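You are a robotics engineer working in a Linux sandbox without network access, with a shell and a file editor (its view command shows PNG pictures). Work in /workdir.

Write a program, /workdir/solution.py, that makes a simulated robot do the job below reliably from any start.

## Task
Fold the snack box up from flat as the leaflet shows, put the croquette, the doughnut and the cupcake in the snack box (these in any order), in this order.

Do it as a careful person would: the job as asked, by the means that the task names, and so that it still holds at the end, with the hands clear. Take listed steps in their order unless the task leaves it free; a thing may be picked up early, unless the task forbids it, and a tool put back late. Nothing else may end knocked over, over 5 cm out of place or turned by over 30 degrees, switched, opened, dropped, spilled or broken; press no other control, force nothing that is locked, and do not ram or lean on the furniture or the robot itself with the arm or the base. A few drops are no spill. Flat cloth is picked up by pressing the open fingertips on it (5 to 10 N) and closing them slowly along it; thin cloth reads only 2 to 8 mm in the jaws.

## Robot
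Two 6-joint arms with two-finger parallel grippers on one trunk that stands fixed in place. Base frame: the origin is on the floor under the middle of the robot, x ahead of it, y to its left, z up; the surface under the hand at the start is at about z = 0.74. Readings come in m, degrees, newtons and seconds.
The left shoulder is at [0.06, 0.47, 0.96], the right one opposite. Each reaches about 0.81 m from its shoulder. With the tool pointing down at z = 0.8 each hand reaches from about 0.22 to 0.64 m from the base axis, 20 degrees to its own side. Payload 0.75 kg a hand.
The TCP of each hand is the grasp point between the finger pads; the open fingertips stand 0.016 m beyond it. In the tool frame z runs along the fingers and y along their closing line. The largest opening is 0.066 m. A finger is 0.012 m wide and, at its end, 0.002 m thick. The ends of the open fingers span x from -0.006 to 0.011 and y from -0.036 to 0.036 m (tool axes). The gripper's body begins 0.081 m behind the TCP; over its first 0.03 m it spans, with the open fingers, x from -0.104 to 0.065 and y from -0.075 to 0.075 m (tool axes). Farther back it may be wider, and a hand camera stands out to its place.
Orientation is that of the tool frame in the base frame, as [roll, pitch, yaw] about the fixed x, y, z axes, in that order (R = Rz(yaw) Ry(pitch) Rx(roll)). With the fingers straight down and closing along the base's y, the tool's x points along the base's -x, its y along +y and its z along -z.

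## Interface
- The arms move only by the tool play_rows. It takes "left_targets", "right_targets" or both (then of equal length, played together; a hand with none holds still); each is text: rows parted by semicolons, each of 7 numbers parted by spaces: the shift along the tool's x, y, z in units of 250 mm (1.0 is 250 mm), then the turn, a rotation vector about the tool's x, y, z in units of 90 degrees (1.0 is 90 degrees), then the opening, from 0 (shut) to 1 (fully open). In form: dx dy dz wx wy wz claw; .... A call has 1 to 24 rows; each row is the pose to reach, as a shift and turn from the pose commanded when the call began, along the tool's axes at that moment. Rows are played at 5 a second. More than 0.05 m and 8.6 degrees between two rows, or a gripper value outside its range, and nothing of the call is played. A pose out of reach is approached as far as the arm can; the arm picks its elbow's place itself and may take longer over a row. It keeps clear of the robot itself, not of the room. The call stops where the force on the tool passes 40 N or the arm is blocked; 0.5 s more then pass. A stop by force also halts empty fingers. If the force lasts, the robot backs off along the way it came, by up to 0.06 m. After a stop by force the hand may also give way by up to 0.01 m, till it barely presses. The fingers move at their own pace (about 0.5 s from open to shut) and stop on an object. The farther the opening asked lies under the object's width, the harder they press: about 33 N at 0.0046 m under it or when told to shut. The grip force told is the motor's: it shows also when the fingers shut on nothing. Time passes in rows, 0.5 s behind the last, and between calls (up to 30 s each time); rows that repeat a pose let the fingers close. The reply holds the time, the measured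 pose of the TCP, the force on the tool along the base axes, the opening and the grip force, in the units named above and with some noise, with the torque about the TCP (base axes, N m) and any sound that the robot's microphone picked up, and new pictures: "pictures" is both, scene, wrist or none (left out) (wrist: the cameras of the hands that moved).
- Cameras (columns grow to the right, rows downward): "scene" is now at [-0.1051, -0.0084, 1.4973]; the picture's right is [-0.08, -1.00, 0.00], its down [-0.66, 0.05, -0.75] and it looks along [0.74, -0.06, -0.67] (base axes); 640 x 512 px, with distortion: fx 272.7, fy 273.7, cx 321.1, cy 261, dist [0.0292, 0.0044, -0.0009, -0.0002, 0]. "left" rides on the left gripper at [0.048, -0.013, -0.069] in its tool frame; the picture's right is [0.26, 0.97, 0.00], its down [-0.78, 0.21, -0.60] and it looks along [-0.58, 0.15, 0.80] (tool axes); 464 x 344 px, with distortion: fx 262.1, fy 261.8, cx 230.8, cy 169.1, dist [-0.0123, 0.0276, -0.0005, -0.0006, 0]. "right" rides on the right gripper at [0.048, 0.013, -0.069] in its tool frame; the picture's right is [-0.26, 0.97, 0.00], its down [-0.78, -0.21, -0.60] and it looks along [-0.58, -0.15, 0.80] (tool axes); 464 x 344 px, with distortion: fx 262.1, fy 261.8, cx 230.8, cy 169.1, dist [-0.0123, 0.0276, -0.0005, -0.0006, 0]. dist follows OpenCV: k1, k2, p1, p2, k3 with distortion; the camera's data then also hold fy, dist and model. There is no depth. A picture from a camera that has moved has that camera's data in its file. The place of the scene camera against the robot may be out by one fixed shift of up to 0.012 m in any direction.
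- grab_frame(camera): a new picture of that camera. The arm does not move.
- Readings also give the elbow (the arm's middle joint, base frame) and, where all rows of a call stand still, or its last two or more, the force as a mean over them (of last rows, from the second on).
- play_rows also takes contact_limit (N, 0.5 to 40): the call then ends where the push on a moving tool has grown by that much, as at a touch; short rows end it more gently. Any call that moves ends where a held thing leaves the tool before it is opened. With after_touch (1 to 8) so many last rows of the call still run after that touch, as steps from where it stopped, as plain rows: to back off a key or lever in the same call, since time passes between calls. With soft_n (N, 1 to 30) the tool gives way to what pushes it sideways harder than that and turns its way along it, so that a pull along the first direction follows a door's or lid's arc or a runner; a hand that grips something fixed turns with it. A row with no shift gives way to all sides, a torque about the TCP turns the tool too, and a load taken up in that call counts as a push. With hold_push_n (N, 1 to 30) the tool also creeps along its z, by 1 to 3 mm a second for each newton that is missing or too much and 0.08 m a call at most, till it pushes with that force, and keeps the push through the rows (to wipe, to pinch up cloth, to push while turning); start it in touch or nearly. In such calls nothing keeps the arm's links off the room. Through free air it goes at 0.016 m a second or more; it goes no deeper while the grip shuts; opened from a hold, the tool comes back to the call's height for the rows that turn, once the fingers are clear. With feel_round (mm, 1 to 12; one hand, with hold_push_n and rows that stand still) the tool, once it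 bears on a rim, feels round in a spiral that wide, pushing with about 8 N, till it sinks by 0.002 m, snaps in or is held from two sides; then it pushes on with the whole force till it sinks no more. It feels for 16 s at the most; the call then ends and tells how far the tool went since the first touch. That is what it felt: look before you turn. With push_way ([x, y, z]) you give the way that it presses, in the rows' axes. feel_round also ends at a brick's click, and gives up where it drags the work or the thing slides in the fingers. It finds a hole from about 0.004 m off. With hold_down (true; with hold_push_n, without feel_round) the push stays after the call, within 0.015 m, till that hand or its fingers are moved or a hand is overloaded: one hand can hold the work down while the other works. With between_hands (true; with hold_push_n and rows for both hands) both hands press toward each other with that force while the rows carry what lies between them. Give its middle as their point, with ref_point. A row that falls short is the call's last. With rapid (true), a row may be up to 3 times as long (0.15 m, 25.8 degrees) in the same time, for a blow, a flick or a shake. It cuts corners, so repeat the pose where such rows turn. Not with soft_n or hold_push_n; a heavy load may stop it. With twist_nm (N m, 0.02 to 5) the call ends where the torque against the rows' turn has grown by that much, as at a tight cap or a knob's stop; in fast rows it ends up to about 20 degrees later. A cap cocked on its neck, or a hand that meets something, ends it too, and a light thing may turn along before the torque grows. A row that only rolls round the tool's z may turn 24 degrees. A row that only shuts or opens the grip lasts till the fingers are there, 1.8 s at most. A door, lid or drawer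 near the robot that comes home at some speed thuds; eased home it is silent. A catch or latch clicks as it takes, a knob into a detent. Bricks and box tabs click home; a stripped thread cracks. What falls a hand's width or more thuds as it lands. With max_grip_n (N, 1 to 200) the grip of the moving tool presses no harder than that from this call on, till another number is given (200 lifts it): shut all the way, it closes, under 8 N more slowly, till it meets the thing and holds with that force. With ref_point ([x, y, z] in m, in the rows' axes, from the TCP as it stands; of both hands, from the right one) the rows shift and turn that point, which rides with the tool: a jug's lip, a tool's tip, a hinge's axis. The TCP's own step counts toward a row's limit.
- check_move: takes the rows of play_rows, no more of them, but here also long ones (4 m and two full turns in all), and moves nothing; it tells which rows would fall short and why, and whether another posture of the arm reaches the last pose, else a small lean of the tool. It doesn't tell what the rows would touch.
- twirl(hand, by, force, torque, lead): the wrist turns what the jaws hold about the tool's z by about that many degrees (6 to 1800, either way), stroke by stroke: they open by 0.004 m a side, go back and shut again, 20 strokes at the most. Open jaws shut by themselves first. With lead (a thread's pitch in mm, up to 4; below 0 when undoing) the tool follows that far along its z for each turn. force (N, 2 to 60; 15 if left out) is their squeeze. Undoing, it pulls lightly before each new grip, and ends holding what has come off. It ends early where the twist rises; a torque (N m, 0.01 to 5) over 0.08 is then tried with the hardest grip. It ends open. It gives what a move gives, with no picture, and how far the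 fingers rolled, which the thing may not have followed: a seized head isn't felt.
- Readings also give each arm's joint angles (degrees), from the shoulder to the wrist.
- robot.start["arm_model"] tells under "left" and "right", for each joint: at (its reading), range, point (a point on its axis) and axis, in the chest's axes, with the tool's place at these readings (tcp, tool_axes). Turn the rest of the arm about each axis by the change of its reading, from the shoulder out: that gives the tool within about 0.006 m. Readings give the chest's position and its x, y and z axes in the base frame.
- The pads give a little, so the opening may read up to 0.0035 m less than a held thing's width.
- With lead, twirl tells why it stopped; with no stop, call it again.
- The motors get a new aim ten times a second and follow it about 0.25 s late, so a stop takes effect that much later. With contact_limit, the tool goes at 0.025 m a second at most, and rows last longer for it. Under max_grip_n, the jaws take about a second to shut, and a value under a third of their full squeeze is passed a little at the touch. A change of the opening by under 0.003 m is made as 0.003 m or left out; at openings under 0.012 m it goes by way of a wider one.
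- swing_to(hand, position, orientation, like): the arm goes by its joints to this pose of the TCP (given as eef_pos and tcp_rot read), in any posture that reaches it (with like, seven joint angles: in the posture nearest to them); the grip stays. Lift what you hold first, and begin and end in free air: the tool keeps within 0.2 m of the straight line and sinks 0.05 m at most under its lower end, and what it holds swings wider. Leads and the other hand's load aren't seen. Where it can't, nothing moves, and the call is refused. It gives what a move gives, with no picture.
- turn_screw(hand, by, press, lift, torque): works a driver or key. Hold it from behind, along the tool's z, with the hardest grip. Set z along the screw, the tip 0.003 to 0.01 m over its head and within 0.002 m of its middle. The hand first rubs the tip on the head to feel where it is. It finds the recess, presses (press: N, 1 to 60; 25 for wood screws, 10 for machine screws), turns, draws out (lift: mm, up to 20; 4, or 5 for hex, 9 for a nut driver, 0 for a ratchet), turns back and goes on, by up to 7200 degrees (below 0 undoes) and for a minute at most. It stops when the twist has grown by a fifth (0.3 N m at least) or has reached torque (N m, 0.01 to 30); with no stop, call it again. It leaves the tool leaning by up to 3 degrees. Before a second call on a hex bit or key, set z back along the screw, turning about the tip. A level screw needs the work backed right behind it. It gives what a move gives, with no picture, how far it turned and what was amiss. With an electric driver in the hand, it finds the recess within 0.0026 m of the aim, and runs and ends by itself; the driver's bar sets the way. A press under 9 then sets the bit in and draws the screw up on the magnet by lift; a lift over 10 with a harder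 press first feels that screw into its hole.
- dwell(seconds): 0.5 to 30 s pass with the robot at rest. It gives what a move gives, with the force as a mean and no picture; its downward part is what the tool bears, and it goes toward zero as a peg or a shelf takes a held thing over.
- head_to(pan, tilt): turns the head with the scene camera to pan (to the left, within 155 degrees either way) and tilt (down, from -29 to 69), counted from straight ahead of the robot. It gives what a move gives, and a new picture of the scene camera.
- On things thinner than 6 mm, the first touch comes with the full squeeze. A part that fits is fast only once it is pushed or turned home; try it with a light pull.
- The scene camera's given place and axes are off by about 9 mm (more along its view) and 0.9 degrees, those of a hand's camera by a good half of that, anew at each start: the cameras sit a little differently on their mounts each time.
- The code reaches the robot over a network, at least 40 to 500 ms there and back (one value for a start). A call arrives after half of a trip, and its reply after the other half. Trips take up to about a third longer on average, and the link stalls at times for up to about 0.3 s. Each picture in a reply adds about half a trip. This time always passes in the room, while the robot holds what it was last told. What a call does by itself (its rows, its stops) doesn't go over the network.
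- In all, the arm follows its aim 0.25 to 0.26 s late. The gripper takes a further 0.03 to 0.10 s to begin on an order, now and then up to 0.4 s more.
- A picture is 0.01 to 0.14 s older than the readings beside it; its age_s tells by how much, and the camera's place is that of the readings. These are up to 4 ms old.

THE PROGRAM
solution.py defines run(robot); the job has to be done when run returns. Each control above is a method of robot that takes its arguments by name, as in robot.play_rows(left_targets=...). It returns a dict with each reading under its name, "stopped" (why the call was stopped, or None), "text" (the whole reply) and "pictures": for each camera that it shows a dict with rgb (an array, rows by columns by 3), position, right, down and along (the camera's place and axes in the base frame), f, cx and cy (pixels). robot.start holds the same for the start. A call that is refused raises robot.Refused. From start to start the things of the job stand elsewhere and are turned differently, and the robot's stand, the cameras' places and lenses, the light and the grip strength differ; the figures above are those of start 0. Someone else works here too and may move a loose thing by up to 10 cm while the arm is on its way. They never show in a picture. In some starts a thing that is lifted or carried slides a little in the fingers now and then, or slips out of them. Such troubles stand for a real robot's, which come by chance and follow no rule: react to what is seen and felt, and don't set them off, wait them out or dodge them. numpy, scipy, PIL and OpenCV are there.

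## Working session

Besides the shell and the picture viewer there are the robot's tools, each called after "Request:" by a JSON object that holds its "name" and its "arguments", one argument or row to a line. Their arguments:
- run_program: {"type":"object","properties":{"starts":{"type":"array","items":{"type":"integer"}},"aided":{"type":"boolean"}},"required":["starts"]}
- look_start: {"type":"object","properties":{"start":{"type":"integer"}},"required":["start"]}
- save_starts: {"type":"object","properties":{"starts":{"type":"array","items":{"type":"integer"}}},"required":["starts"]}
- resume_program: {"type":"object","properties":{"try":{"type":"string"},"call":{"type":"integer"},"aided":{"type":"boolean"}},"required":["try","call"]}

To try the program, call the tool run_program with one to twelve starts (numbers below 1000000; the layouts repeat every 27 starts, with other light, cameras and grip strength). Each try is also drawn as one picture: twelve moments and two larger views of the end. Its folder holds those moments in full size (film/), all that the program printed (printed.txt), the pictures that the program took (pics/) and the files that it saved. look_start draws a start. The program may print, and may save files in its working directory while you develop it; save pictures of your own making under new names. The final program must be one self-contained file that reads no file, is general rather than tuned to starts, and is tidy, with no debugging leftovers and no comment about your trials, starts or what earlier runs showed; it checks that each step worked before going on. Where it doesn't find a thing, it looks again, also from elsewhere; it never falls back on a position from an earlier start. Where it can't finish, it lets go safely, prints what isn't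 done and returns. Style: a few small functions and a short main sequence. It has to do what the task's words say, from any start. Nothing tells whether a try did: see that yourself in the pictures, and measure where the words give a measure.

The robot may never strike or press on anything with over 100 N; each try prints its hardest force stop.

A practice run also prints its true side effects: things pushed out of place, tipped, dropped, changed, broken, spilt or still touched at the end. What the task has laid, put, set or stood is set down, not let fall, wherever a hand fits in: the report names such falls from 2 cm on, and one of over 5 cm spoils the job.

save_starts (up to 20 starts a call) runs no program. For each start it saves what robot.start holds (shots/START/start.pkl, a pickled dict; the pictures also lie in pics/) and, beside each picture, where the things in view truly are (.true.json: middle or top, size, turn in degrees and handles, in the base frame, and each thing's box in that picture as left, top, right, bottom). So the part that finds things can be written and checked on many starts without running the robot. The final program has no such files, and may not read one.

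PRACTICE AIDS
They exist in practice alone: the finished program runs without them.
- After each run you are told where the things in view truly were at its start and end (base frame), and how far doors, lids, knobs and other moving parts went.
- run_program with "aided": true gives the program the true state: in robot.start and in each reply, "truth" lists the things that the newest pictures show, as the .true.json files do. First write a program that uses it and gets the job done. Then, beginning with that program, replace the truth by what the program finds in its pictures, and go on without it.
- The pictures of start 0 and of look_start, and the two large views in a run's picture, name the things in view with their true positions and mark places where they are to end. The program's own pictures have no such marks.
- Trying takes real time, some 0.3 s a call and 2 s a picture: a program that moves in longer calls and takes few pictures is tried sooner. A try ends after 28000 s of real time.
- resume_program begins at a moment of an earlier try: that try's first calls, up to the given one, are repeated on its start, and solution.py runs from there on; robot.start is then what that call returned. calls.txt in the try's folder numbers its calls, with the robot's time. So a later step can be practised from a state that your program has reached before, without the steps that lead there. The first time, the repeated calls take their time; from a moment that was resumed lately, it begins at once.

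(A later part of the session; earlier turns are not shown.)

Request:
{"name": "run_program", "arguments": {
  "starts": [1058,1059,1060,1061,1062,1064,1065,1066,1067,1068,1069,1083]
}}

```text
start 1058: the program ran to its end; ended at 1042 s after 687 calls; force stops 0; side effects: none; picture: runs/098_start1058/film.png
truly, at the start (base frame, m): snack box middle [0.481, 0.195, 0.741], turned -94.0 degrees; croquette middle [0.545, -0.131, 0.759], turned -33.0 degrees; snack box inside top [0.485, 0.195, 0.743], turned -94.0 degrees; doughnut middle [0.499, -0.202, 0.756], turned -33.0 degrees; cupcake middle [0.451, -0.276, 0.763], turned -33.0 degrees; snack box front wall middle [0.39, 0.2, 0.741], turned to 0.0 degrees (shut 90.0, open 0.0); snack box right front ear middle [0.384, 0.076, 0.741], turned to 0.0 degrees (shut 90.0, open 0.0); snack box right outer wall middle [0.473, 0.073, 0.741], turned to 0.0 degrees (shut 90.0, open 0.0); snack box right wall top middle [0.471, 0.045, 0.741], turned to 0.0 degrees (shut 90.0, open 0.0); snack box right inner wall middle [0.47, 0.018, 0.741], turned to 0.0 degrees (shut 90.0, open 0.0); snack box left front ear middle [0.399, 0.324, 0.741], turned to 0.0 degrees (shut 90.0, open 0.0); snack box back wall middle [0.571, 0.189, 0.741], turned to 0.0 degrees (shut 90.0, open 0.0); snack box right back ear middle [0.562, 0.065, 0.741], turned to 0.0 degrees (shut 90.0, open 0.0); snack box left outer wall middle [0.488, 0.317, 0.741], turned to 0.0 degrees (shut 90.0, open 0.0); snack box left wall top middle [0.49, 0.344, 0.741], turned to 0.0 degrees (shut 90.0, open 0.0); snack box left inner wall middle [0.492, 0.371, 0.741], turned to 0.0 degrees (shut 90.0, open 0.0)
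truly, at the end (base frame, m): snack box middle [0.388, 0.032, 0.741], turned 179.0 degrees; croquette middle [0.386, 0.033, 0.758], turned 89.0 degrees; snack box inside top [0.388, 0.028, 0.743], turned 179.0 degrees; doughnut middle [0.439, 0.033, 0.755], turned -63.0 degrees; cupcake middle [0.333, 0.029, 0.762], turned -58.0 degrees; cake tray middle [0.499, -0.202, 0.746], turned -33.0 degrees; snack box front wall middle [0.389, 0.099, 0.766], turned to 89.5 degrees (shut 90.0, open 0.0); snack box right wall top middle [0.293, 0.033, 0.79], turned to 88.5 degrees (shut 90.0, open 0.0); snack box right inner wall middle [0.296, 0.033, 0.766], turned to 90.7 degrees (shut 90.0, open 0.0); snack box left front ear middle [0.483, 0.069, 0.765], turned to 89.6 degrees (shut 90.0, open 0.0); snack box right outer wall middle [0.289, 0.033, 0.766], turned to 89.4 degrees (shut 90.0, open 0.0); snack box back wall middle [0.387, -0.034, 0.766], turned to 89.9 degrees (shut 90.0, open 0.0); snack box left wall top middle [0.483, 0.031, 0.79], turned to 88.2 degrees (shut 90.0, open 0.0); snack box left inner wall middle [0.479, 0.031, 0.766], turned to 90.9 degrees (shut 90.0, open 0.0); snack box left outer wall middle [0.486, 0.031, 0.766], turned to 89.4 degrees (shut 90.0, open 0.0)
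truly, parts that move: snack box front wall turns from 90 (shut) to 0 (open) degrees: 0 at the start, 0 to 144.6 on the way, 89.5 at the end; snack box right front ear turns from 90 (shut) to 0 (open) degrees: 0 at the start, -18 to 138.1 on the way, 89.5 at the end; snack box right outer wall turns from 90 (shut) to 0 (open) degrees: 0 at the start, 0 to 91.2 on the way, 89.4 at the end; snack box right wall top turns from 90 (shut) to 0 (open) degrees: 0 at the start, -0.1 to 99.4 on the way, 88.5 at the end; snack box right inner wall turns from 90 (shut) to 0 (open) degrees: 0 at the start, 0 to 109.7 on the way, 90.7 at the end; snack box left front ear turns from 90 (shut) to 0 (open) degrees: 0 at the start, -18 to 143.4 on the way, 89.6 at the end; snack box back wall turns from 90 (shut) to 0 (open) degrees: 0 at the start, 0 to 128.1 on the way, 89.9 at the end; snack box right back ear turns from 90 (shut) to 0 (open) degrees: 0 at the start, 0 to 145.6 on the way, 89.6 at the end
The box is folded and the food is in it.

start 1059: the program ran to its end; ended at 1326 s after 759 calls; force stops 0; side effects: none; picture: runs/098_start1059/film.png
truly, at the start (base frame, m): snack box middle [0.392, 0.104, 0.741], turned -93.0 degrees; croquette middle [0.489, -0.305, 0.759], turned -103.0 degrees; snack box inside top [0.396, 0.104, 0.743], turned -93.0 degrees; doughnut middle [0.407, -0.285, 0.756], turned -103.0 degrees; cupcake middle [0.321, -0.265, 0.763], turned -103.0 degrees; snack box front wall middle [0.301, 0.109, 0.741], turned to 0.0 degrees (shut 90.0, open 0.0); snack box right front ear middle [0.295, -0.015, 0.741], turned to 0.0 degrees (shut 90.0, open 0.0); snack box right outer wall middle [0.384, -0.019, 0.741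], turned to 0.0 degrees (shut 90.0, open 0.0); snack box left front ear middle [0.31, 0.233, 0.741], turned to 0.0 degrees (shut 90.0, open 0.0); snack box back wall middle [0.482, 0.098, 0.741], turned to 0.0 degrees (shut 90.0, open 0.0); snack box left outer wall middle [0.399, 0.226, 0.741], turned to 0.0 degrees (shut 90.0, open 0.0); snack box right wall top middle [0.383, -0.046, 0.741], turned to 0.0 degrees (shut 90.0, open 0.0); cake tray middle [0.407, -0.285, 0.746], turned -103.0 degrees; snack box left wall top middle [0.401, 0.253, 0.741], turned to 0.0 degrees (shut 90.0, open 0.0); snack box right inner wall middle [0.381, -0.073, 0.741], turned to 0.0 degrees (shut 90.0, open 0.0); snack box right back ear middle [0.473, -0.026, 0.741], turned to 0.0 degrees (shut 90.0, open 0.0)
truly, at the end (base frame, m): snack box middle [0.38, 0.045, 0.741], turned -180.0 degrees; croquette middle [0.376, 0.041, 0.758], turned -89.0 degrees; snack box inside top [0.38, 0.041, 0.743], turned -180.0 degrees; doughnut middle [0.439, 0.052, 0.755], turned -178.0 degrees; cupcake middle [0.325, 0.045, 0.762], turned -142.0 degrees; cake tray middle [0.401, -0.276, 0.746], turned -103.0 degrees; snack box front wall middle [0.38, 0.112, 0.766], turned to 89.5 degrees (shut 90.0, open 0.0); snack box right wall top middle [0.285, 0.044, 0.79], turned to 88.1 degrees (shut 90.0, open 0.0); snack box left front ear middle [0.475, 0.083, 0.765], turned to 89.6 degrees (shut 90.0, open 0.0); snack box right inner wall middle [0.289, 0.044, 0.766], turned to 91.1 degrees (shut 90.0, open 0.0); snack box right outer wall middle [0.282, 0.044, 0.766], turned to 89.4 degrees (shut 90.0, open 0.0); snack box left wall top middle [0.476, 0.046, 0.79], turned to 84.7 degrees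 (shut 90.0, open 0.0); snack box back wall middle [0.381, -0.021, 0.766], turned to 90.2 degrees (shut 90.0, open 0.0); snack box left inner wall middle [0.472, 0.046, 0.767], turned to 94.4 degrees (shut 90.0, open 0.0); snack box left outer wall middle [0.479, 0.046, 0.766], turned to 89.4 degrees (shut 90.0, open 0.0)
truly, parts that move: snack box front wall turns from 90 (shut) to 0 (open) degrees: 0 at the start, 0 to 143.3 on the way, 89.5 at the end; snack box right front ear turns from 90 (shut) to 0 (open) degrees: 0 at the start, -14.4 to 140.1 on the way, 89.5 at the end; snack box right outer wall turns from 90 (shut) to 0 (open) degrees: 0 at the start, 0 to 91.4 on the way, 89.4 at the end; snack box left front ear turns from 90 (shut) to 0 (open) degrees: 0 at the start, -14.4 to 138.7 on the way, 89.6 at the end; snack box back wall turns from 90 (shut) to 0 (open) degrees: 0 at the start, 0 to 128.6 on the way, 90.2 at the end; snack box left outer wall turns from 90 (shut) to 0 (open) degrees: 0 at the start, 0 to 90.6 on the way, 89.4 at the end; snack box right wall top turns from 90 (shut) to 0 (open) degrees: 0 at the start, -0.1 to 98 on the way, 88.1 at the end; snack box left wall top turns from 90 (shut) to 0 (open) degrees: 0 at the start, -0.1 to 99.9 on the way, 84.7 at the end
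The box is folded and the food is in it.

start 1060: the program ran to its end; ended at 1050 s after 612 calls; force stops 0; side effects: none; picture: runs/098_start1060/film.png
truly, at the start (base frame, m): snack box middle [0.327, 0.101, 0.741], turned -131.0 degrees; croquette middle [0.375, -0.237, 0.759], turned 59.0 degrees; snack box inside top [0.33, 0.098, 0.743], turned -131.0 degrees; doughnut middle [0.448, -0.281, 0.756], turned 59.0 degrees; cupcake middle [0.523, -0.327, 0.763], turned 59.0 degrees; snack box back wall middle [0.395, 0.041, 0.741], turned to 0.0 degrees (shut 90.0, open 0.0); snack box right back ear middle [0.311, -0.052, 0.741], turned to 0.0 degrees (shut 90.0, open 0.0); snack box right outer wall middle [0.246, 0.009, 0.741], turned to 0.0 degrees (shut 90.0, open 0.0); snack box right wall top middle [0.228, -0.012, 0.741], turned to 0.0 degrees (shut 90.0, open 0.0); snack box front wall middle [0.259, 0.16, 0.741], turned to 0.0 degrees (shut 90.0, open 0.0); snack box left back ear middle [0.476, 0.135, 0.741], turned to 0.0 degrees (shut 90.0, open 0.0); snack box left outer wall middle [0.408, 0.192, 0.741], turned to 0.0 degrees (shut 90.0, open 0.0); snack box right inner wall middle [0.21, -0.032, 0.741], turned to 0.0 degrees (shut 90.0, open 0.0); snack box left wall top middle [0.426, 0.213, 0.741], turned to 0.0 degrees (shut 90.0, open 0.0); snack box left front ear middle [0.342, 0.253, 0.741], turned to 0.0 degrees (shut 90.0, open 0.0); snack box left inner wall middle [0.443, 0.233, 0.741], turned to 0.0 degrees (shut 90.0, open 0.0)
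truly, at the end (base frame, m): snack box middle [0.397, 0.033, 0.741], turned 176.0 degrees; croquette middle [0.391, 0.034, 0.758], turned 86.0 degrees; snack box inside top [0.396, 0.029, 0.743], turned 176.0 degrees; doughnut middle [0.445, 0.034, 0.755], turned 33.0 degrees; cupcake middle [0.342, 0.039, 0.762], turned 41.0 degrees; cake tray middle [0.448, -0.281, 0.746], turned 59.0 degrees; snack box front wall middle [0.401, 0.099, 0.766], turned to 89.5 degrees (shut 90.0, open 0.0); snack box right wall top middle [0.302, 0.039, 0.79], turned to 85.4 degrees (shut 90.0, open 0.0); snack box right inner wall middle [0.306, 0.039, 0.766], turned to 93.7 degrees (shut 90.0, open 0.0); snack box right outer wall middle [0.298, 0.04, 0.766], turned to 89.4 degrees (shut 90.0, open 0.0); snack box back wall middle [0.392, -0.033, 0.766], turned to 90.3 degrees (shut 90.0, open 0.0); snack box left wall top middle [0.492, 0.026, 0.79], turned to 84.4 degrees (shut 90.0, open 0.0); snack box left inner wall middle [0.488, 0.026, 0.767], turned to 94.7 degrees (shut 90.0, open 0.0); snack box left outer wall middle [0.495, 0.026, 0.766], turned to 89.4 degrees (shut 90.0, open 0.0)
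truly, parts that move: snack box back wall turns from 90 (shut) to 0 (open) degrees: 0 at the start, 0 to 128.7 on the way, 90.3 at the end; snack box right back ear turns from 90 (shut) to 0 (open) degrees: 0 at the start, 0 to 144.8 on the way, 89.6 at the end; snack box right outer wall turns from 90 (shut) to 0 (open) degrees: 0 at the start, 0 to 90.9 on the way, 89.4 at the end; snack box right wall top turns from 90 (shut) to 0 (open) degrees: 0 at the start, 0 to 99.3 on the way, 85.4 at the end; snack box front wall turns from 90 (shut) to 0 (open) degrees: 0 at the start, 0 to 143.1 on the way, 89.5 at the end; snack box left back ear turns from 90 (shut) to 0 (open) degrees: 0 at the start, 0 to 148.2 on the way, 89.6 at the end; snack box left outer wall turns from 90 (shut) to 0 (open) degrees: 0 at the start, 0 to 90.6 on the way, 89.4 at the end; snack box right inner wall turns from 90 (shut) to 0 (open) degrees: 0 at the start, 0 to 100.8 on the way, 93.7 at the end
The box is folded and the food is in it.

start 1061: the program ran to its end; ended at 964 s after 608 calls; force stops 0; side effects: none; picture: runs/098_start1061/film.png
truly, at the start (base frame, m): snack box middle [0.378, 0.18, 0.741], turned -109.0 degrees; croquette middle [0.311, -0.274, 0.759], turned 96.0 degrees; snack box inside top [0.382, 0.179, 0.743], turned -109.0 degrees; doughnut middle [0.396, -0.265, 0.756], turned 96.0 degrees; cupcake middle [0.483, -0.255, 0.763], turned 96.0 degrees; cake tray middle [0.396, -0.265, 0.746], turned 96.0 degrees; snack box right front ear middle [0.253, 0.092, 0.741], turned to 0.0 degrees (shut 90.0, open 0.0); snack box right wall top middle [0.329, 0.039, 0.741], turned to 0.0 degrees (shut 90.0, open 0.0); snack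 box right outer wall middle [0.338, 0.065, 0.741], turned to 0.0 degrees (shut 90.0, open 0.0); snack box right inner wall middle [0.321, 0.013, 0.741], turned to 0.0 degrees (shut 90.0, open 0.0); snack box front wall middle [0.293, 0.21, 0.741], turned to 0.0 degrees (shut 90.0, open 0.0); snack box right back ear middle [0.422, 0.034, 0.741], turned to 0.0 degrees (shut 90.0, open 0.0); snack box back wall middle [0.464, 0.151, 0.741], turned to 0.0 degrees (shut 90.0, open 0.0); snack box left front ear middle [0.335, 0.327, 0.741], turned to 0.0 degrees (shut 90.0, open 0.0); snack box left outer wall middle [0.418, 0.296, 0.741], turned to 0.0 degrees (shut 90.0, open 0.0); snack box left wall top middle [0.427, 0.322, 0.741], turned to 0.0 degrees (shut 90.0, open 0.0)
truly, at the end (base frame, m): snack box middle [0.366, 0.052, 0.741], turned -177.0 degrees; croquette middle [0.364, 0.046, 0.758], turned 92.0 degrees; snack box inside top [0.366, 0.048, 0.743], turned -177.0 degrees; doughnut middle [0.307, 0.05, 0.755], turned 70.0 degrees; cupcake middle [0.425, 0.063, 0.762], turned 79.0 degrees; cake tray middle [0.396, -0.265, 0.746], turned 96.0 degrees; snack box front wall middle [0.363, 0.119, 0.766], turned to 89.5 degrees (shut 90.0, open 0.0); snack box left front ear middle [0.459, 0.094, 0.765], turned to 89.6 degrees (shut 90.0, open 0.0); snack box right wall top middle [0.27, 0.048, 0.79], turned to 87.0 degrees (shut 90.0, open 0.0); snack box right inner wall middle [0.274, 0.048, 0.766], turned to 92.1 degrees (shut 90.0, open 0.0); snack box left wall top middle [0.461, 0.057, 0.79], turned to 87.4 degrees (shut 90.0, open 0.0); snack box right outer wall middle [0.267, 0.048, 0.766], turned to 89.4 degrees (shut 90.0, open 0.0); snack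 box left inner wall middle [0.457, 0.057, 0.766], turned to 91.8 degrees (shut 90.0, open 0.0); snack box left outer wall middle [0.464, 0.057, 0.766], turned to 89.4 degrees (shut 90.0, open 0.0); snack box back wall middle [0.369, -0.014, 0.766], turned to 90.4 degrees (shut 90.0, open 0.0)
truly, parts that move: snack box right front ear turns from 90 (shut) to 0 (open) degrees: 0 at the start, -15.9 to 142 on the way, 89.6 at the end; snack box right wall top turns from 90 (shut) to 0 (open) degrees: 0 at the start, 0 to 98.8 on the way, 87 at the end; snack box right outer wall turns from 90 (shut) to 0 (open) degrees: 0 at the start, 0 to 90.9 on the way, 89.4 at the end; snack box right inner wall turns from 90 (shut) to 0 (open) degrees: 0 at the start, 0 to 108.8 on the way, 92.1 at the end; snack box front wall turns from 90 (shut) to 0 (open) degrees: 0 at the start, 0 to 143.8 on the way, 89.5 at the end; snack box right back ear turns from 90 (shut) to 0 (open) degrees: 0 at the start, 0 to 140.2 on the way, 89.6 at the end; snack box back wall turns from 90 (shut) to 0 (open) degrees: 0 at the start, 0 to 128.2 on the way, 90.4 at the end; snack box left front ear turns from 90 (shut) to 0 (open) degrees: 0 at the start, -15.9 to 140.6 on the way, 89.6 at the end
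The box is folded and the food is in it.

start 1062: the program ran to its end; ended at 970 s after 628 calls; force stops 0; side effects: none; picture: runs/098_start1062/film.png
truly, at the start (base frame, m): snack box middle [0.413, 0.252, 0.741], turned 72.0 degrees; croquette middle [0.596, -0.232, 0.759], turned -74.0 degrees; snack box inside top [0.409, 0.253, 0.743], turned 72.0 degrees; doughnut middle [0.514, -0.255, 0.756], turned -74.0 degrees; cupcake middle [0.429, -0.279, 0.763], turned -74.0 degrees; snack box left back ear middle [0.289, 0.161, 0.741], turned to 0.0 degrees (shut 90.0, open 0.0); snack box left outer wall middle [0.375, 0.135, 0.741], turned to 0.0 degrees (shut 90.0, open 0.0); snack box left wall top middle [0.366, 0.109, 0.741], turned to 0.0 degrees (shut 90.0, open 0.0); snack box left inner wall middle [0.358, 0.084, 0.741], turned to 0.0 degrees (shut 90.0, open 0.0); cake tray middle [0.514, -0.255, 0.746], turned -74.0 degrees; snack box left front ear middle [0.459, 0.106, 0.741], turned to 0.0 degrees (shut 90.0, open 0.0); snack box back wall middle [0.326, 0.28, 0.741], turned to 0.0 degrees (shut 90.0, open 0.0); snack box front wall middle [0.499, 0.224, 0.741], turned to 0.0 degrees (shut 90.0, open 0.0); snack box right outer wall middle [0.451, 0.368, 0.741], turned to 0.0 degrees (shut 90.0, open 0.0); snack box right back ear middle [0.366, 0.397, 0.741], turned to 0.0 degrees (shut 90.0, open 0.0); snack box right wall top middle [0.459, 0.394, 0.741], turned to 0.0 degrees (shut 90.0, open 0.0)
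truly, at the end (base frame, m): snack box middle [0.385, 0.038, 0.741], turned 0.0 degrees; croquette middle [0.388, 0.033, 0.758], turned -90.0 degrees; snack box inside top [0.385, 0.042, 0.743], turned 0.0 degrees; doughnut middle [0.335, 0.035, 0.755], turned -99.0 degrees; cupcake middle [0.444, 0.042, 0.762], turned -101.0 degrees; cake tray middle [0.514, -0.255, 0.746], turned -74.0 degrees; snack box back wall middle [0.385, 0.105, 0.766], turned to 89.5 degrees (shut 90.0, open 0.0); snack box left wall top middle [0.29, 0.038, 0.79], turned to 85.2 degrees (shut 90.0, open 0.0); snack box left inner wall middle [0.294, 0.038, 0.767], turned to 94.0 degrees (shut 90.0, open 0.0); snack box left outer wall middle [0.287, 0.038, 0.766], turned to 89.4 degrees (shut 90.0, open 0.0); snack box front wall middle [0.385, -0.028, 0.766], turned to 90.7 degrees (shut 90.0, open 0.0); snack box right wall top middle [0.48, 0.038, 0.79], turned to 82.1 degrees (shut 90.0, open 0.0); snack box right inner wall middle [0.477, 0.038, 0.767], turned to 97.0 degrees (shut 90.0, open 0.0); snack box right outer wall middle [0.484, 0.038, 0.766], turned to 89.5 degrees (shut 90.0, open 0.0)
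truly, parts that move: snack box left back ear turns from 90 (shut) to 0 (open) degrees: 0 at the start, -15.4 to 139 on the way, 89.5 at the end; snack box left outer wall turns from 90 (shut) to 0 (open) degrees: 0 at the start, 0 to 90.7 on the way, 89.4 at the end; snack box left wall top turns from 90 (shut) to 0 (open) degrees: 0 at the start, -0.1 to 98.7 on the way, 85.2 at the end; snack box left inner wall turns from 90 (shut) to 0 (open) degrees: 0 at the start, 0 to 98.5 on the way, 94 at the end; snack box left front ear turns from 90 (shut) to 0 (open) degrees: 0 at the start, 0 to 142 on the way, 89.6 at the end; snack box back wall turns from 90 (shut) to 0 (open) degrees: 0 at the start, 0 to 143.7 on the way, 89.5 at the end; snack box front wall turns from 90 (shut) to 0 (open) degrees: 0 at the start, 0 to 126.7 on the way, 90.7 at the end; snack box right outer wall turns from 90 (shut) to 0 (open) degrees: 0 at the start, 0 to 90.6 on the way, 89.5 at the end
The box is folded and the food is in it.

start 1064: the program ran to its end; ended at 1046 s after 615 calls; force stops 0; side effects: none; picture: runs/098_start1064/film.png
truly, at the start (base frame, m): snack box middle [0.377, 0.148, 0.741], turned -56.0 degrees; croquette middle [0.54, -0.245, 0.759], turned -63.0 degrees; snack box inside top [0.38, 0.15, 0.743], turned -56.0 degrees; doughnut middle [0.464, -0.283, 0.756], turned -63.0 degrees; cupcake middle [0.385, -0.323, 0.763], turned -63.0 degrees; snack box front wall middle [0.302, 0.097, 0.741], turned to 0.0 degrees (shut 90.0, open 0.0); snack box right front ear middle [0.372, -0.005, 0.741], turned to 0.0 degrees (shut 90.0, open 0.0); snack box right outer wall middle [0.446, 0.046, 0.741], turned to 0.0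 degrees (shut 90.0, open 0.0); snack box right wall top middle [0.461, 0.023, 0.741], turned to 0.0 degrees (shut 90.0, open 0.0); snack box right inner wall middle [0.476, 0.001, 0.741], turned to 0.0 degrees (shut 90.0, open 0.0); snack box back wall middle [0.452, 0.198, 0.741], turned to 0.0 degrees (shut 90.0, open 0.0); snack box left front ear middle [0.234, 0.201, 0.741], turned to 0.0 degrees (shut 90.0, open 0.0); snack box left outer wall middle [0.309, 0.249, 0.741], turned to 0.0 degrees (shut 90.0, open 0.0); snack box right back ear middle [0.521, 0.095, 0.741], turned to 0.0 degrees (shut 90.0, open 0.0); snack box left wall top middle [0.294, 0.272, 0.741], turned to 0.0 degrees (shut 90.0, open 0.0); snack box left back ear middle [0.382, 0.301, 0.741], turned to 0.0 degrees (shut 90.0, open 0.0)
truly, at the end (base frame, m): snack box middle [0.374, 0.054, 0.741], turned -180.0 degrees; croquette middle [0.372, 0.056, 0.758], turned -90.0 degrees; snack box inside top [0.374, 0.05, 0.743], turned -180.0 degrees; doughnut middle [0.321, 0.049, 0.755], turned -87.0 degrees; cupcake middle [0.431, 0.06, 0.762], turned -91.0 degrees; cake tray middle [0.464, -0.283, 0.746], turned -63.0 degrees; snack box front wall middle [0.374, 0.121, 0.766], turned to 89.5 degrees (shut 90.0, open 0.0); snack box right wall top middle [0.279, 0.054, 0.789], turned to 91.6 degrees (shut 90.0, open 0.0); snack box left front ear middle [0.469, 0.091, 0.765], turned to 89.6 degrees (shut 90.0, open 0.0); snack box right inner wall middle [0.283, 0.054, 0.766], turned to 87.5 degrees (shut 90.0, open 0.0); snack box right outer wall middle [0.276, 0.054, 0.766], turned to 89.4 degrees (shut 90.0, open 0.0); snack box left wall top middle [0.469, 0.054, 0.789], turned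 to 91.1 degrees (shut 90.0, open 0.0); snack box left inner wall middle [0.466, 0.054, 0.766], turned to 88.1 degrees (shut 90.0, open 0.0); snack box left outer wall middle [0.473, 0.054, 0.766], turned to 89.4 degrees (shut 90.0, open 0.0); snack box back wall middle [0.374, -0.013, 0.766], turned to 90.2 degrees (shut 90.0, open 0.0); snack box leaflet middle [0.685, 0.154, 0.873], turned -87.0 degrees
truly, parts that move: snack box front wall turns from 90 (shut) to 0 (open) degrees: 0 at the start, 0 to 142 on the way, 89.5 at the end; snack box right front ear turns from 90 (shut) to 0 (open) degrees: 0 at the start, -11.7 to 146.9 on the way, 89.5 at the end; snack box right outer wall turns from 90 (shut) to 0 (open) degrees: 0 at the start, 0 to 91.3 on the way, 89.4 at the end; snack box right wall top turns from 90 (shut) to 0 (open) degrees: 0 at the start, 0 to 98.7 on the way, 91.6 at the end; snack box right inner wall turns from 90 (shut) to 0 (open) degrees: 0 at the start, 0 to 108.3 on the way, 87.5 at the end; snack box back wall turns from 90 (shut) to 0 (open) degrees: 0 at the start, 0 to 130.5 on the way, 90.2 at the end; snack box left front ear turns from 90 (shut) to 0 (open) degrees: 0 at the start, -11.7 to 139.2 on the way, 89.6 at the end; snack box left outer wall turns from 90 (shut) to 0 (open) degrees: 0 at the start, 0 to 90.6 on the way, 89.4 at the end
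The box is folded and the food is in it.

start 1065: the program ran to its end; ended at 999 s after 618 calls; force stops 0; side effects: none; picture: runs/098_start1065/film.png
truly, at the start (base frame, m): snack box middle [0.386, 0.219, 0.741], turned 126.0 degrees; croquette middle [0.472, -0.147, 0.759], turned 43.0 degrees; snack box inside top [0.383, 0.217, 0.743], turned 126.0 degrees; doughnut middle [0.53, -0.209, 0.756], turned 43.0 degrees; cupcake middle [0.59, -0.274, 0.763], turned 43.0 degrees; snack box back wall middle [0.313, 0.166, 0.741], turned to 0.0 degrees (shut 90.0, open 0.0); snack box left outer wall middle [0.459, 0.121, 0.741], turned to 0.0 degrees (shut 90.0, open 0.0); snack box left back ear middle [0.388, 0.066, 0.741], turned to 0.0 degrees (shut 90.0, open 0.0); snack box left wall top middle [0.475, 0.099, 0.741], turned to 0.0 degrees (shut 90.0, open 0.0); snack box front wall middle [0.459, 0.273, 0.741], turned to 0.0 degrees (shut 90.0, open 0.0); snack box left inner wall middle [0.491, 0.077, 0.741], turned to 0.0 degrees (shut 90.0, open 0.0); snack box left front ear middle [0.532, 0.172, 0.741], turned to 0.0 degrees (shut 90.0, open 0.0); snack box right outer wall middle [0.314, 0.318, 0.741], turned to 0.0 degrees (shut 90.0, open 0.0); snack box right back ear middle [0.241, 0.267, 0.741], turned to 0.0 degrees (shut 90.0, open 0.0); snack box right wall top middle [0.298, 0.34, 0.741], turned to 0.0 degrees (shut 90.0, open 0.0); snack box right front ear middle [0.385, 0.372, 0.741], turned to 0.0 degrees (shut 90.0, open 0.0)
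truly, at the end (base frame, m): snack box middle [0.382, 0.029, 0.741], turned 2.0 degrees; croquette middle [0.379, 0.02, 0.758], turned 91.0 degrees; snack box inside top [0.382, 0.033, 0.743], turned 2.0 degrees; doughnut middle [0.33, 0.027, 0.755], turned 16.0 degrees; cupcake middle [0.444, 0.033, 0.762], turned 24.0 degrees; snack box back wall middle [0.38, 0.095, 0.766], turned to 89.5 degrees (shut 90.0, open 0.0); cake tray middle [0.53, -0.209, 0.746], turned 43.0 degrees; snack box left wall top middle [0.287, 0.026, 0.79], turned to 83.6 degrees (shut 90.0, open 0.0); snack box front wall middle [0.385, -0.038, 0.766], turned to 90.4 degrees (shut 90.0, open 0.0); snack box left inner wall middle [0.291, 0.026, 0.767], turned to 95.5 degrees (shut 90.0, open 0.0); snack box left outer wall middle [0.284, 0.025, 0.766], turned to 89.4 degrees (shut 90.0, open 0.0); snack box right wall top middle [0.478, 0.032, 0.79], turned to 80.0 degrees (shut 90.0, open 0.0); snack box leaflet middle [0.714, 0.247, 0.873], turned -99.0 degrees; snack box right inner wall middle [0.474, 0.032, 0.767], turned to 99.1 degrees (shut 90.0, open 0.0); snack box right outer wall middle [0.481, 0.032, 0.766], turned to 89.5 degrees (shut 90.0, open 0.0)
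truly, parts that move: snack box back wall turns from 90 (shut) to 0 (open) degrees: 0 at the start, 0 to 144.7 on the way, 89.5 at the end; snack box left outer wall turns from 90 (shut) to 0 (open) degrees: 0 at the start, 0 to 90.7 on the way, 89.4 at the end; snack box left back ear turns from 90 (shut) to 0 (open) degrees: 0 at the start, -18.5 to 136.3 on the way, 89.6 at the end; snack box left wall top turns from 90 (shut) to 0 (open) degrees: 0 at the start, -0.1 to 99.3 on the way, 83.6 at the end; snack box front wall turns from 90 (shut) to 0 (open) degrees: 0 at the start, 0 to 129.9 on the way, 90.4 at the end; snack box left inner wall turns from 90 (shut) to 0 (open) degrees: 0 at the start, 0 to 101.3 on the way, 95.5 at the end; snack box left front ear turns from 90 (shut) to 0 (open) degrees: 0 at the start, 0 to 143.3 on the way, 89.6 at the end; snack box right outer wall turns from 90 (shut) to 0 (open) degrees: 0 at the start, 0 to 90.7 on the way, 89.5 at the end
The box is folded and the food is in it.

start 1066: the program ran to its end; ended at 1176 s after 629 calls; force stops 0; side effects: none; picture: runs/098_start1066/film.png
truly, at the start (base frame, m): snack box middle [0.371, 0.14, 0.741], turned 82.0 degrees; croquette middle [0.382, -0.226, 0.759], turned -24.0 degrees; snack box inside top [0.367, 0.14, 0.743], turned 82.0 degrees; doughnut middle [0.348, -0.304, 0.756], turned -24.0 degrees; cupcake middle [0.313, -0.385, 0.763], turned -24.0 degrees; snack box left outer wall middle [0.354, 0.018, 0.741], turned to 0.0 degrees (shut 90.0, open 0.0); snack box left wall top middle [0.35, -0.009, 0.741], turned to 0.0 degrees (shut 90.0, open 0.0); snack box left inner wall middle [0.346, -0.035, 0.741], turned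 to 0.0 degrees (shut 90.0, open 0.0); snack box left back ear middle [0.265, 0.03, 0.741], turned to 0.0 degrees (shut 90.0, open 0.0); snack box left front ear middle [0.442, 0.004, 0.741], turned to 0.0 degrees (shut 90.0, open 0.0); cake tray middle [0.348, -0.304, 0.746], turned -24.0 degrees; snack box back wall middle [0.282, 0.153, 0.741], turned to 0.0 degrees (shut 90.0, open 0.0); snack box front wall middle [0.461, 0.126, 0.741], turned to 0.0 degrees (shut 90.0, open 0.0); snack box right outer wall middle [0.389, 0.261, 0.741], turned to 0.0 degrees (shut 90.0, open 0.0); snack box right back ear middle [0.301, 0.275, 0.741], turned to 0.0 degrees (shut 90.0, open 0.0); snack box right front ear middle [0.478, 0.25, 0.741], turned to 0.0 degrees (shut 90.0, open 0.0)
truly, at the end (base frame, m): snack box middle [0.376, 0.055, 0.741], turned 1.0 degrees; croquette middle [0.369, 0.054, 0.758], turned 94.0 degrees; snack box inside top [0.376, 0.059, 0.743], turned 1.0 degrees; doughnut middle [0.421, 0.057, 0.755], turned -56.0 degrees; cupcake middle [0.315, 0.054, 0.762], turned -50.0 degrees; cake tray middle [0.348, -0.304, 0.746], turned -24.0 degrees; snack box back wall middle [0.375, 0.122, 0.766], turned to 89.5 degrees (shut 90.0, open 0.0); snack box left wall top middle [0.281, 0.054, 0.79], turned to 82.3 degrees (shut 90.0, open 0.0); snack box left inner wall middle [0.285, 0.054, 0.767], turned to 96.7 degrees (shut 90.0, open 0.0); snack box left outer wall middle [0.278, 0.054, 0.766], turned to 89.4 degrees (shut 90.0, open 0.0); snack box right wall top middle [0.471, 0.056, 0.79], turned to 89.9 degrees (shut 90.0, open 0.0); snack box right inner wall middle [0.467, 0.056, 0.766], turned to 89.2 degrees (shut 90.0, open 0.0); snack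 box right outer wall middle [0.475, 0.056, 0.766], turned to 89.4 degrees (shut 90.0, open 0.0); snack box front wall middle [0.377, -0.011, 0.766], turned to 89.9 degrees (shut 90.0, open 0.0)
truly, parts that move: snack box left outer wall turns from 90 (shut) to 0 (open) degrees: 0 at the start, 0 to 90.8 on the way, 89.4 at the end; snack box left wall top turns from 90 (shut) to 0 (open) degrees: 0 at the start, 0 to 99.6 on the way, 82.3 at the end; snack box left inner wall turns from 90 (shut) to 0 (open) degrees: 0 at the start, 0 to 105.4 on the way, 96.7 at the end; snack box left back ear turns from 90 (shut) to 0 (open) degrees: 0 at the start, -16.6 to 147.4 on the way, 89.6 at the end; snack box left front ear turns from 90 (shut) to 0 (open) degrees: 0 at the start, 0 to 142.1 on the way, 89.6 at the end; snack box back wall turns from 90 (shut) to 0 (open) degrees: 0 at the start, 0 to 144 on the way, 89.5 at the end; snack box front wall turns from 90 (shut) to 0 (open) degrees: 0 at the start, 0 to 126.9 on the way, 89.9 at the end; snack box right outer wall turns from 90 (shut) to 0 (open) degrees: 0 at the start, 0 to 90.6 on the way, 89.4 at the end
The box is folded and the food is in it.

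start 1067: the program ran to its end; ended at 1000 s after 641 calls; force stops 1, the hardest at 40 N; side effects: none; picture: runs/098_start1067/film.png
truly, at the start (base frame, m): snack box middle [0.412, 0.004, 0.741], turned -131.0 degrees; croquette middle [0.527, -0.311, 0.759], turned -81.0 degrees; snack box inside top [0.415, 0.001, 0.743], turned -131.0 degrees; doughnut middle [0.443, -0.325, 0.756], turned -81.0 degrees; cupcake middle [0.356, -0.339, 0.763], turned -81.0 degrees; snack box front wall middle [0.344, 0.064, 0.741], turned to 0.0 degrees (shut 90.0, open 0.0); snack box right front ear middle [0.263, -0.031, 0.741], turned to 0.0 degrees (shut 90.0, open 0.0); cake tray middle [0.443, -0.325, 0.746], turned -81.0 degrees; snack box right outer wall middle [0.331, -0.088, 0.741], turned to 0.0 degrees (shut 90.0, open 0.0); snack box left front ear middle [0.427, 0.156, 0.741], turned to 0.0 degrees (shut 90.0, open 0.0); snack box left outer wall middle [0.493, 0.096, 0.741], turned to 0.0 degrees (shut 90.0, open 0.0); snack box right wall top middle [0.313, -0.109, 0.741], turned to 0.0 degrees (shut 90.0, open 0.0); snack box back wall middle [0.48, -0.056, 0.741], turned to 0.0 degrees (shut 90.0, open 0.0); snack box left wall top middle [0.511, 0.116, 0.741], turned to 0.0 degrees (shut 90.0, open 0.0); snack box right inner wall middle [0.295, -0.129, 0.741], turned to 0.0 degrees (shut 90.0, open 0.0); snack box right back ear middle [0.397, -0.149, 0.741], turned to 0.0 degrees (shut 90.0, open 0.0)
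truly, at the end (base frame, m): snack box middle [0.391, 0.026, 0.741], turned 178.0 degrees; croquette middle [0.386, 0.027, 0.758], turned -93.0 degrees; snack box inside top [0.391, 0.022, 0.743], turned 178.0 degrees; doughnut middle [0.442, 0.028, 0.755], turned -99.0 degrees; cupcake middle [0.333, 0.026, 0.762], turned -105.0 degrees; cake tray middle [0.443, -0.325, 0.746], turned -81.0 degrees; snack box front wall middle [0.393, 0.093, 0.766], turned to 89.5 degrees (shut 90.0, open 0.0); snack box right wall top middle [0.296, 0.029, 0.79], turned to 89.1 degrees (shut 90.0, open 0.0); snack box back wall middle [0.389, -0.04, 0.766], turned to 90.6 degrees (shut 90.0, open 0.0); snack box right inner wall middle [0.3, 0.029, 0.766], turned to 90.1 degrees (shut 90.0, open 0.0); snack box right outer wall middle [0.292, 0.03, 0.766], turned to 89.4 degrees (shut 90.0, open 0.0); snack box left front ear middle [0.487, 0.06, 0.765], turned to 89.6 degrees (shut 90.0, open 0.0); snack box left wall top middle [0.486, 0.023, 0.79], turned to 81.5 degrees (shut 90.0, open 0.0); snack box left inner wall middle [0.482, 0.023, 0.767], turned to 97.6 degrees (shut 90.0, open 0.0)
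truly, parts that move: snack box front wall turns from 90 (shut) to 0 (open) degrees: 0 at the start, 0 to 144.6 on the way, 89.5 at the end; snack box right front ear turns from 90 (shut) to 0 (open) degrees: 0 at the start, -18 to 138.8 on the way, 89.5 at the end; snack box right outer wall turns from 90 (shut) to 0 (open) degrees: 0 at the start, 0 to 91.3 on the way, 89.4 at the end; snack box left front ear turns from 90 (shut) to 0 (open) degrees: 0 at the start, -18 to 139.8 on the way, 89.6 at the end; snack box left outer wall turns from 90 (shut) to 0 (open) degrees: 0 at the start, 0 to 90.6 on the way, 89.5 at the end; snack box right wall top turns from 90 (shut) to 0 (open) degrees: 0 at the start, -0.1 to 99.4 on the way, 89.1 at the end; snack box back wall turns from 90 (shut) to 0 (open) degrees: 0 at the start, 0 to 126.2 on the way, 90.6 at the end; snack box left wall top turns from 90 (shut) to 0 (open) degrees: 0 at the start, -0.1 to 100.1 on the way, 81.5 at the end
The box is folded and the food is in it.

start 1068: the program ran to its end; ended at 1131 s after 597 calls; force stops 0; side effects: none; picture: runs/098_start1068/film.png
truly, at the start (base frame, m): snack box middle [0.344, 0.155, 0.741], turned -142.0 degrees; croquette middle [0.388, -0.213, 0.759], turned 69.0 degrees; snack box inside top [0.347, 0.151, 0.743], turned -142.0 degrees; doughnut middle [0.467, -0.243, 0.756], turned 69.0 degrees; cupcake middle [0.549, -0.274, 0.763], turned 69.0 degrees; cake tray middle [0.467, -0.243, 0.746], turned 69.0 degrees; snack box back wall middle [0.4, 0.083, 0.741], turned to 0.0 degrees (shut 90.0, open 0.0); snack box right back ear middle [0.301, 0.008, 0.741], turned to 0.0 degrees (shut 90.0, open 0.0); snack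 box right outer wall middle [0.248, 0.079, 0.741], turned to 0.0 degrees (shut 90.0, open 0.0); snack box right wall top middle [0.226, 0.063, 0.741], turned to 0.0 degrees (shut 90.0, open 0.0); snack box front wall middle [0.289, 0.226, 0.741], turned to 0.0 degrees (shut 90.0, open 0.0); snack box right inner wall middle [0.205, 0.046, 0.741], turned to 0.0 degrees (shut 90.0, open 0.0); snack box left outer wall middle [0.441, 0.23, 0.741], turned to 0.0 degrees (shut 90.0, open 0.0); snack box left back ear middle [0.497, 0.16, 0.741], turned to 0.0 degrees (shut 90.0, open 0.0); snack box left wall top middle [0.463, 0.247, 0.741], turned to 0.0 degrees (shut 90.0, open 0.0); snack box left front ear middle [0.388, 0.301, 0.741], turned to 0.0 degrees (shut 90.0, open 0.0)
truly, at the end (base frame, m): snack box middle [0.391, 0.029, 0.741], turned 177.0 degrees; croquette middle [0.388, 0.034, 0.758], turned 88.0 degrees; snack box inside top [0.391, 0.025, 0.743], turned 177.0 degrees; doughnut middle [0.338, 0.029, 0.755], turned 36.0 degrees; cupcake middle [0.449, 0.038, 0.762], turned 44.0 degrees; cake tray middle [0.467, -0.243, 0.746], turned 69.0 degrees; snack box front wall middle [0.395, 0.096, 0.766], turned to 89.5 degrees (shut 90.0, open 0.0); snack box right wall top middle [0.296, 0.034, 0.79], turned to 82.4 degrees (shut 90.0, open 0.0); snack box right inner wall middle [0.3, 0.034, 0.767], turned to 96.6 degrees (shut 90.0, open 0.0); snack box right outer wall middle [0.293, 0.034, 0.766], turned to 89.4 degrees (shut 90.0, open 0.0); snack box back wall middle [0.388, -0.037, 0.766], turned to 90.2 degrees (shut 90.0, open 0.0); snack box left front ear middle [0.488, 0.061, 0.765], turned to 89.6 degrees (shut 90.0, open 0.0); snack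 box leaflet middle [0.682, 0.187, 0.873], turned -107.0 degrees; snack box left wall top middle [0.486, 0.024, 0.79], turned to 88.7 degrees (shut 90.0, open 0.0); snack box left inner wall middle [0.483, 0.024, 0.766], turned to 90.4 degrees (shut 90.0, open 0.0); snack box left outer wall middle [0.49, 0.024, 0.766], turned to 89.4 degrees (shut 90.0, open 0.0)
truly, parts that move: snack box back wall turns from 90 (shut) to 0 (open) degrees: 0 at the start, 0 to 125.6 on the way, 90.2 at the end; snack box right back ear turns from 90 (shut) to 0 (open) degrees: 0 at the start, 0 to 145.7 on the way, 89.6 at the end; snack box right outer wall turns from 90 (shut) to 0 (open) degrees: 0 at the start, 0 to 91.3 on the way, 89.4 at the end; snack box right wall top turns from 90 (shut) to 0 (open) degrees: 0 at the start, -0.1 to 99.8 on the way, 82.4 at the end; snack box front wall turns from 90 (shut) to 0 (open) degrees: 0 at the start, 0 to 143.9 on the way, 89.5 at the end; snack box right inner wall turns from 90 (shut) to 0 (open) degrees: 0 at the start, 0 to 110.2 on the way, 96.6 at the end; snack box left outer wall turns from 90 (shut) to 0 (open) degrees: 0 at the start, 0 to 90.6 on the way, 89.4 at the end; snack box left back ear turns from 90 (shut) to 0 (open) degrees: 0 at the start, -0.1 to 146.4 on the way, 89.6 at the end
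The box is folded and the food is in it.

start 1069: the program ran to its end; ended at 1109 s after 724 calls; force stops 0; side effects: none; picture: runs/098_start1069/film.png
truly, at the start (base frame, m): snack box middle [0.371, 0.198, 0.741], turned 84.0 degrees; croquette middle [0.377, -0.23, 0.759], turned 78.0 degrees; snack box inside top [0.367, 0.199, 0.743], turned 84.0 degrees; doughnut middle [0.46, -0.247, 0.756], turned 78.0 degrees; cupcake middle [0.546, -0.265, 0.763], turned 78.0 degrees; snack box left outer wall middle [0.357, 0.077, 0.741], turned to 0.0 degrees (shut 90.0, open 0.0); snack box left wall top middle [0.354, 0.05, 0.741], turned to 0.0 degrees (shut 90.0, open 0.0); snack box left back ear middle [0.268, 0.085, 0.741], turned to 0.0 degrees (shut 90.0, open 0.0); snack box left inner wall middle [0.351, 0.023, 0.741], turned to 0.0 degrees (shut 90.0, open 0.0); snack box back wall middle [0.281, 0.209, 0.741], turned to 0.0 degrees (shut 90.0, open 0.0); snack box left front ear middle [0.446, 0.065, 0.741], turned to 0.0 degrees (shut 90.0, open 0.0); snack box front wall middle [0.461, 0.188, 0.741], turned to 0.0 degrees (shut 90.0, open 0.0); cake tray middle [0.46, -0.247, 0.746], turned 78.0 degrees; snack box right outer wall middle [0.385, 0.32, 0.741], turned to 0.0 degrees (shut 90.0, open 0.0); snack box right back ear middle [0.296, 0.332, 0.741], turned to 0.0 degrees (shut 90.0, open 0.0); snack box right wall top middle [0.388, 0.347, 0.741], turned to 0.0 degrees (shut 90.0, open 0.0)
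truly, at the end (base frame, m): snack box middle [0.383, 0.025, 0.741], turned -1.0 degrees; croquette middle [0.385, 0.026, 0.758], turned 87.0 degrees; snack box inside top [0.383, 0.029, 0.743], turned -1.0 degrees; doughnut middle [0.33, 0.028, 0.755], turned 52.0 degrees; cupcake middle [0.442, 0.027, 0.762], turned 59.0 degrees; cake tray middle [0.46, -0.248, 0.746], turned 78.0 degrees; snack box back wall middle [0.384, 0.092, 0.766], turned to 89.5 degrees (shut 90.0, open 0.0); snack box left wall top middle [0.288, 0.026, 0.79], turned to 89.1 degrees (shut 90.0, open 0.0); snack box front wall middle [0.382, -0.041, 0.766], turned to 90.5 degrees (shut 90.0, open 0.0); snack box left inner wall middle [0.292, 0.026, 0.766], turned to 90.0 degrees (shut 90.0, open 0.0); snack box left outer wall middle [0.285, 0.026, 0.766], turned to 89.4 degrees (shut 90.0, open 0.0); snack box right wall top middle [0.479, 0.024, 0.79], turned to 85.9 degrees (shut 90.0, open 0.0); snack box right inner wall middle [0.475, 0.024, 0.766], turned to 93.2 degrees (shut 90.0, open 0.0); snack box right outer wall middle [0.482, 0.024, 0.766], turned to 89.4 degrees (shut 90.0, open 0.0)
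truly, parts that move: snack box left outer wall turns from 90 (shut) to 0 (open) degrees: 0 at the start, 0 to 90.8 on the way, 89.4 at the end; snack box left wall top turns from 90 (shut) to 0 (open) degrees: 0 at the start, -0.1 to 99.1 on the way, 89.1 at the end; snack box left back ear turns from 90 (shut) to 0 (open) degrees: 0 at the start, -16.4 to 140.1 on the way, 89.5 at the end; snack box left inner wall turns from 90 (shut) to 0 (open) degrees: 0 at the start, 0 to 107.1 on the way, 90 at the end; snack box back wall turns from 90 (shut) to 0 (open) degrees: 0 at the start, 0 to 143.9 on the way, 89.5 at the end; snack box left front ear turns from 90 (shut) to 0 (open) degrees: 0 at the start, 0 to 145.4 on the way, 89.6 at the end; snack box front wall turns from 90 (shut) to 0 (open) degrees: 0 at the start, 0 to 127.8 on the way, 90.5 at the end; snack box right outer wall turns from 90 (shut) to 0 (open) degrees: 0 at the start, 0 to 90.6 on the way, 89.4 at the end
The box is folded and the food is in it.

start 1083: the program ran to its end; ended at 963 s after 624 calls; force stops 0; side effects: none; picture: runs/098_start1083/film.png
truly, at the start (base frame, m): snack box middle [0.355, 0.101, 0.741], turned 69.0 degrees; croquette middle [0.458, -0.357, 0.759], turned -43.0 degrees; snack box inside top [0.351, 0.103, 0.743], turned 69.0 degrees; doughnut middle [0.4, -0.419, 0.756], turned -43.0 degrees; cupcake middle [0.34, -0.483, 0.763], turned -43.0 degrees; snack box left outer wall middle [0.311, -0.013, 0.741], turned to 0.0 degrees (shut 90.0, open 0.0); snack box left wall top middle [0.301, -0.039, 0.741], turned to 0.0 degrees (shut 90.0, open 0.0); snack box left inner wall middle [0.292, -0.064, 0.741], turned to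 0.0 degrees (shut 90.0, open 0.0); snack box left back ear middle [0.227, 0.017, 0.741], turned to 0.0 degrees (shut 90.0, open 0.0); snack box left front ear middle [0.394, -0.047, 0.741], turned to 0.0 degrees (shut 90.0, open 0.0); snack box back wall middle [0.27, 0.134, 0.741], turned to 0.0 degrees (shut 90.0, open 0.0); cake tray middle [0.4, -0.419, 0.746], turned -43.0 degrees; snack box front wall middle [0.44, 0.069, 0.741], turned to 0.0 degrees (shut 90.0, open 0.0); snack box right outer wall middle [0.399, 0.216, 0.741], turned to 0.0 degrees (shut 90.0, open 0.0); snack box right back ear middle [0.316, 0.249, 0.741], turned to 0.0 degrees (shut 90.0, open 0.0); snack box right front ear middle [0.483, 0.186, 0.741], turned to 0.0 degrees (shut 90.0, open 0.0)
truly, at the end (base frame, m): snack box middle [0.372, 0.052, 0.741], turned 1.0 degrees; croquette middle [0.368, 0.049, 0.758], turned 92.0 degrees; snack box inside top [0.372, 0.056, 0.743], turned 1.0 degrees; doughnut middle [0.315, 0.046, 0.755], turned -48.0 degrees; cupcake middle [0.43, 0.057, 0.762], turned -37.0 degrees; cake tray middle [0.4, -0.419, 0.746], turned -43.0 degrees; snack box back wall middle [0.371, 0.119, 0.766], turned to 89.5 degrees (shut 90.0, open 0.0); snack box left wall top middle [0.276, 0.051, 0.79], turned to 80.6 degrees (shut 90.0, open 0.0); snack box right back ear middle [0.466, 0.091, 0.765], turned to 89.6 degrees (shut 90.0, open 0.0); snack box left inner wall middle [0.28, 0.051, 0.767], turned to 98.4 degrees (shut 90.0, open 0.0); snack box left outer wall middle [0.273, 0.051, 0.766], turned to 89.5 degrees (shut 90.0, open 0.0); snack box right wall top middle [0.467, 0.054, 0.79], turned to 83.6 degrees (shut 90.0, open 0.0); snack box right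 inner wall middle [0.463, 0.054, 0.767], turned to 95.5 degrees (shut 90.0, open 0.0); snack box right outer wall middle [0.47, 0.054, 0.766], turned to 89.4 degrees (shut 90.0, open 0.0); snack box front wall middle [0.373, -0.014, 0.766], turned to 90.0 degrees (shut 90.0, open 0.0)
truly, parts that move: snack box left outer wall turns from 90 (shut) to 0 (open) degrees: 0 at the start, 0 to 90.7 on the way, 89.5 at the end; snack box left wall top turns from 90 (shut) to 0 (open) degrees: 0 at the start, -0.1 to 99.3 on the way, 80.6 at the end; snack box left inner wall turns from 90 (shut) to 0 (open) degrees: 0 at the start, -0.1 to 109.7 on the way, 98.4 at the end; snack box left back ear turns from 90 (shut) to 0 (open) degrees: 0 at the start, -16 to 144.1 on the way, 89.6 at the end; snack box left front ear turns from 90 (shut) to 0 (open) degrees: 0 at the start, 0 to 138.8 on the way, 89.6 at the end; snack box back wall turns from 90 (shut) to 0 (open) degrees: 0 at the start, 0 to 143.8 on the way, 89.5 at the end; snack box front wall turns from 90 (shut) to 0 (open) degrees: 0 at the start, 0 to 127.8 on the way, 90 at the end; snack box right outer wall turns from 90 (shut) to 0 (open) degrees: 0 at the start, 0 to 90.6 on the way, 89.4 at the end
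The box is folded and the food is in it.
```

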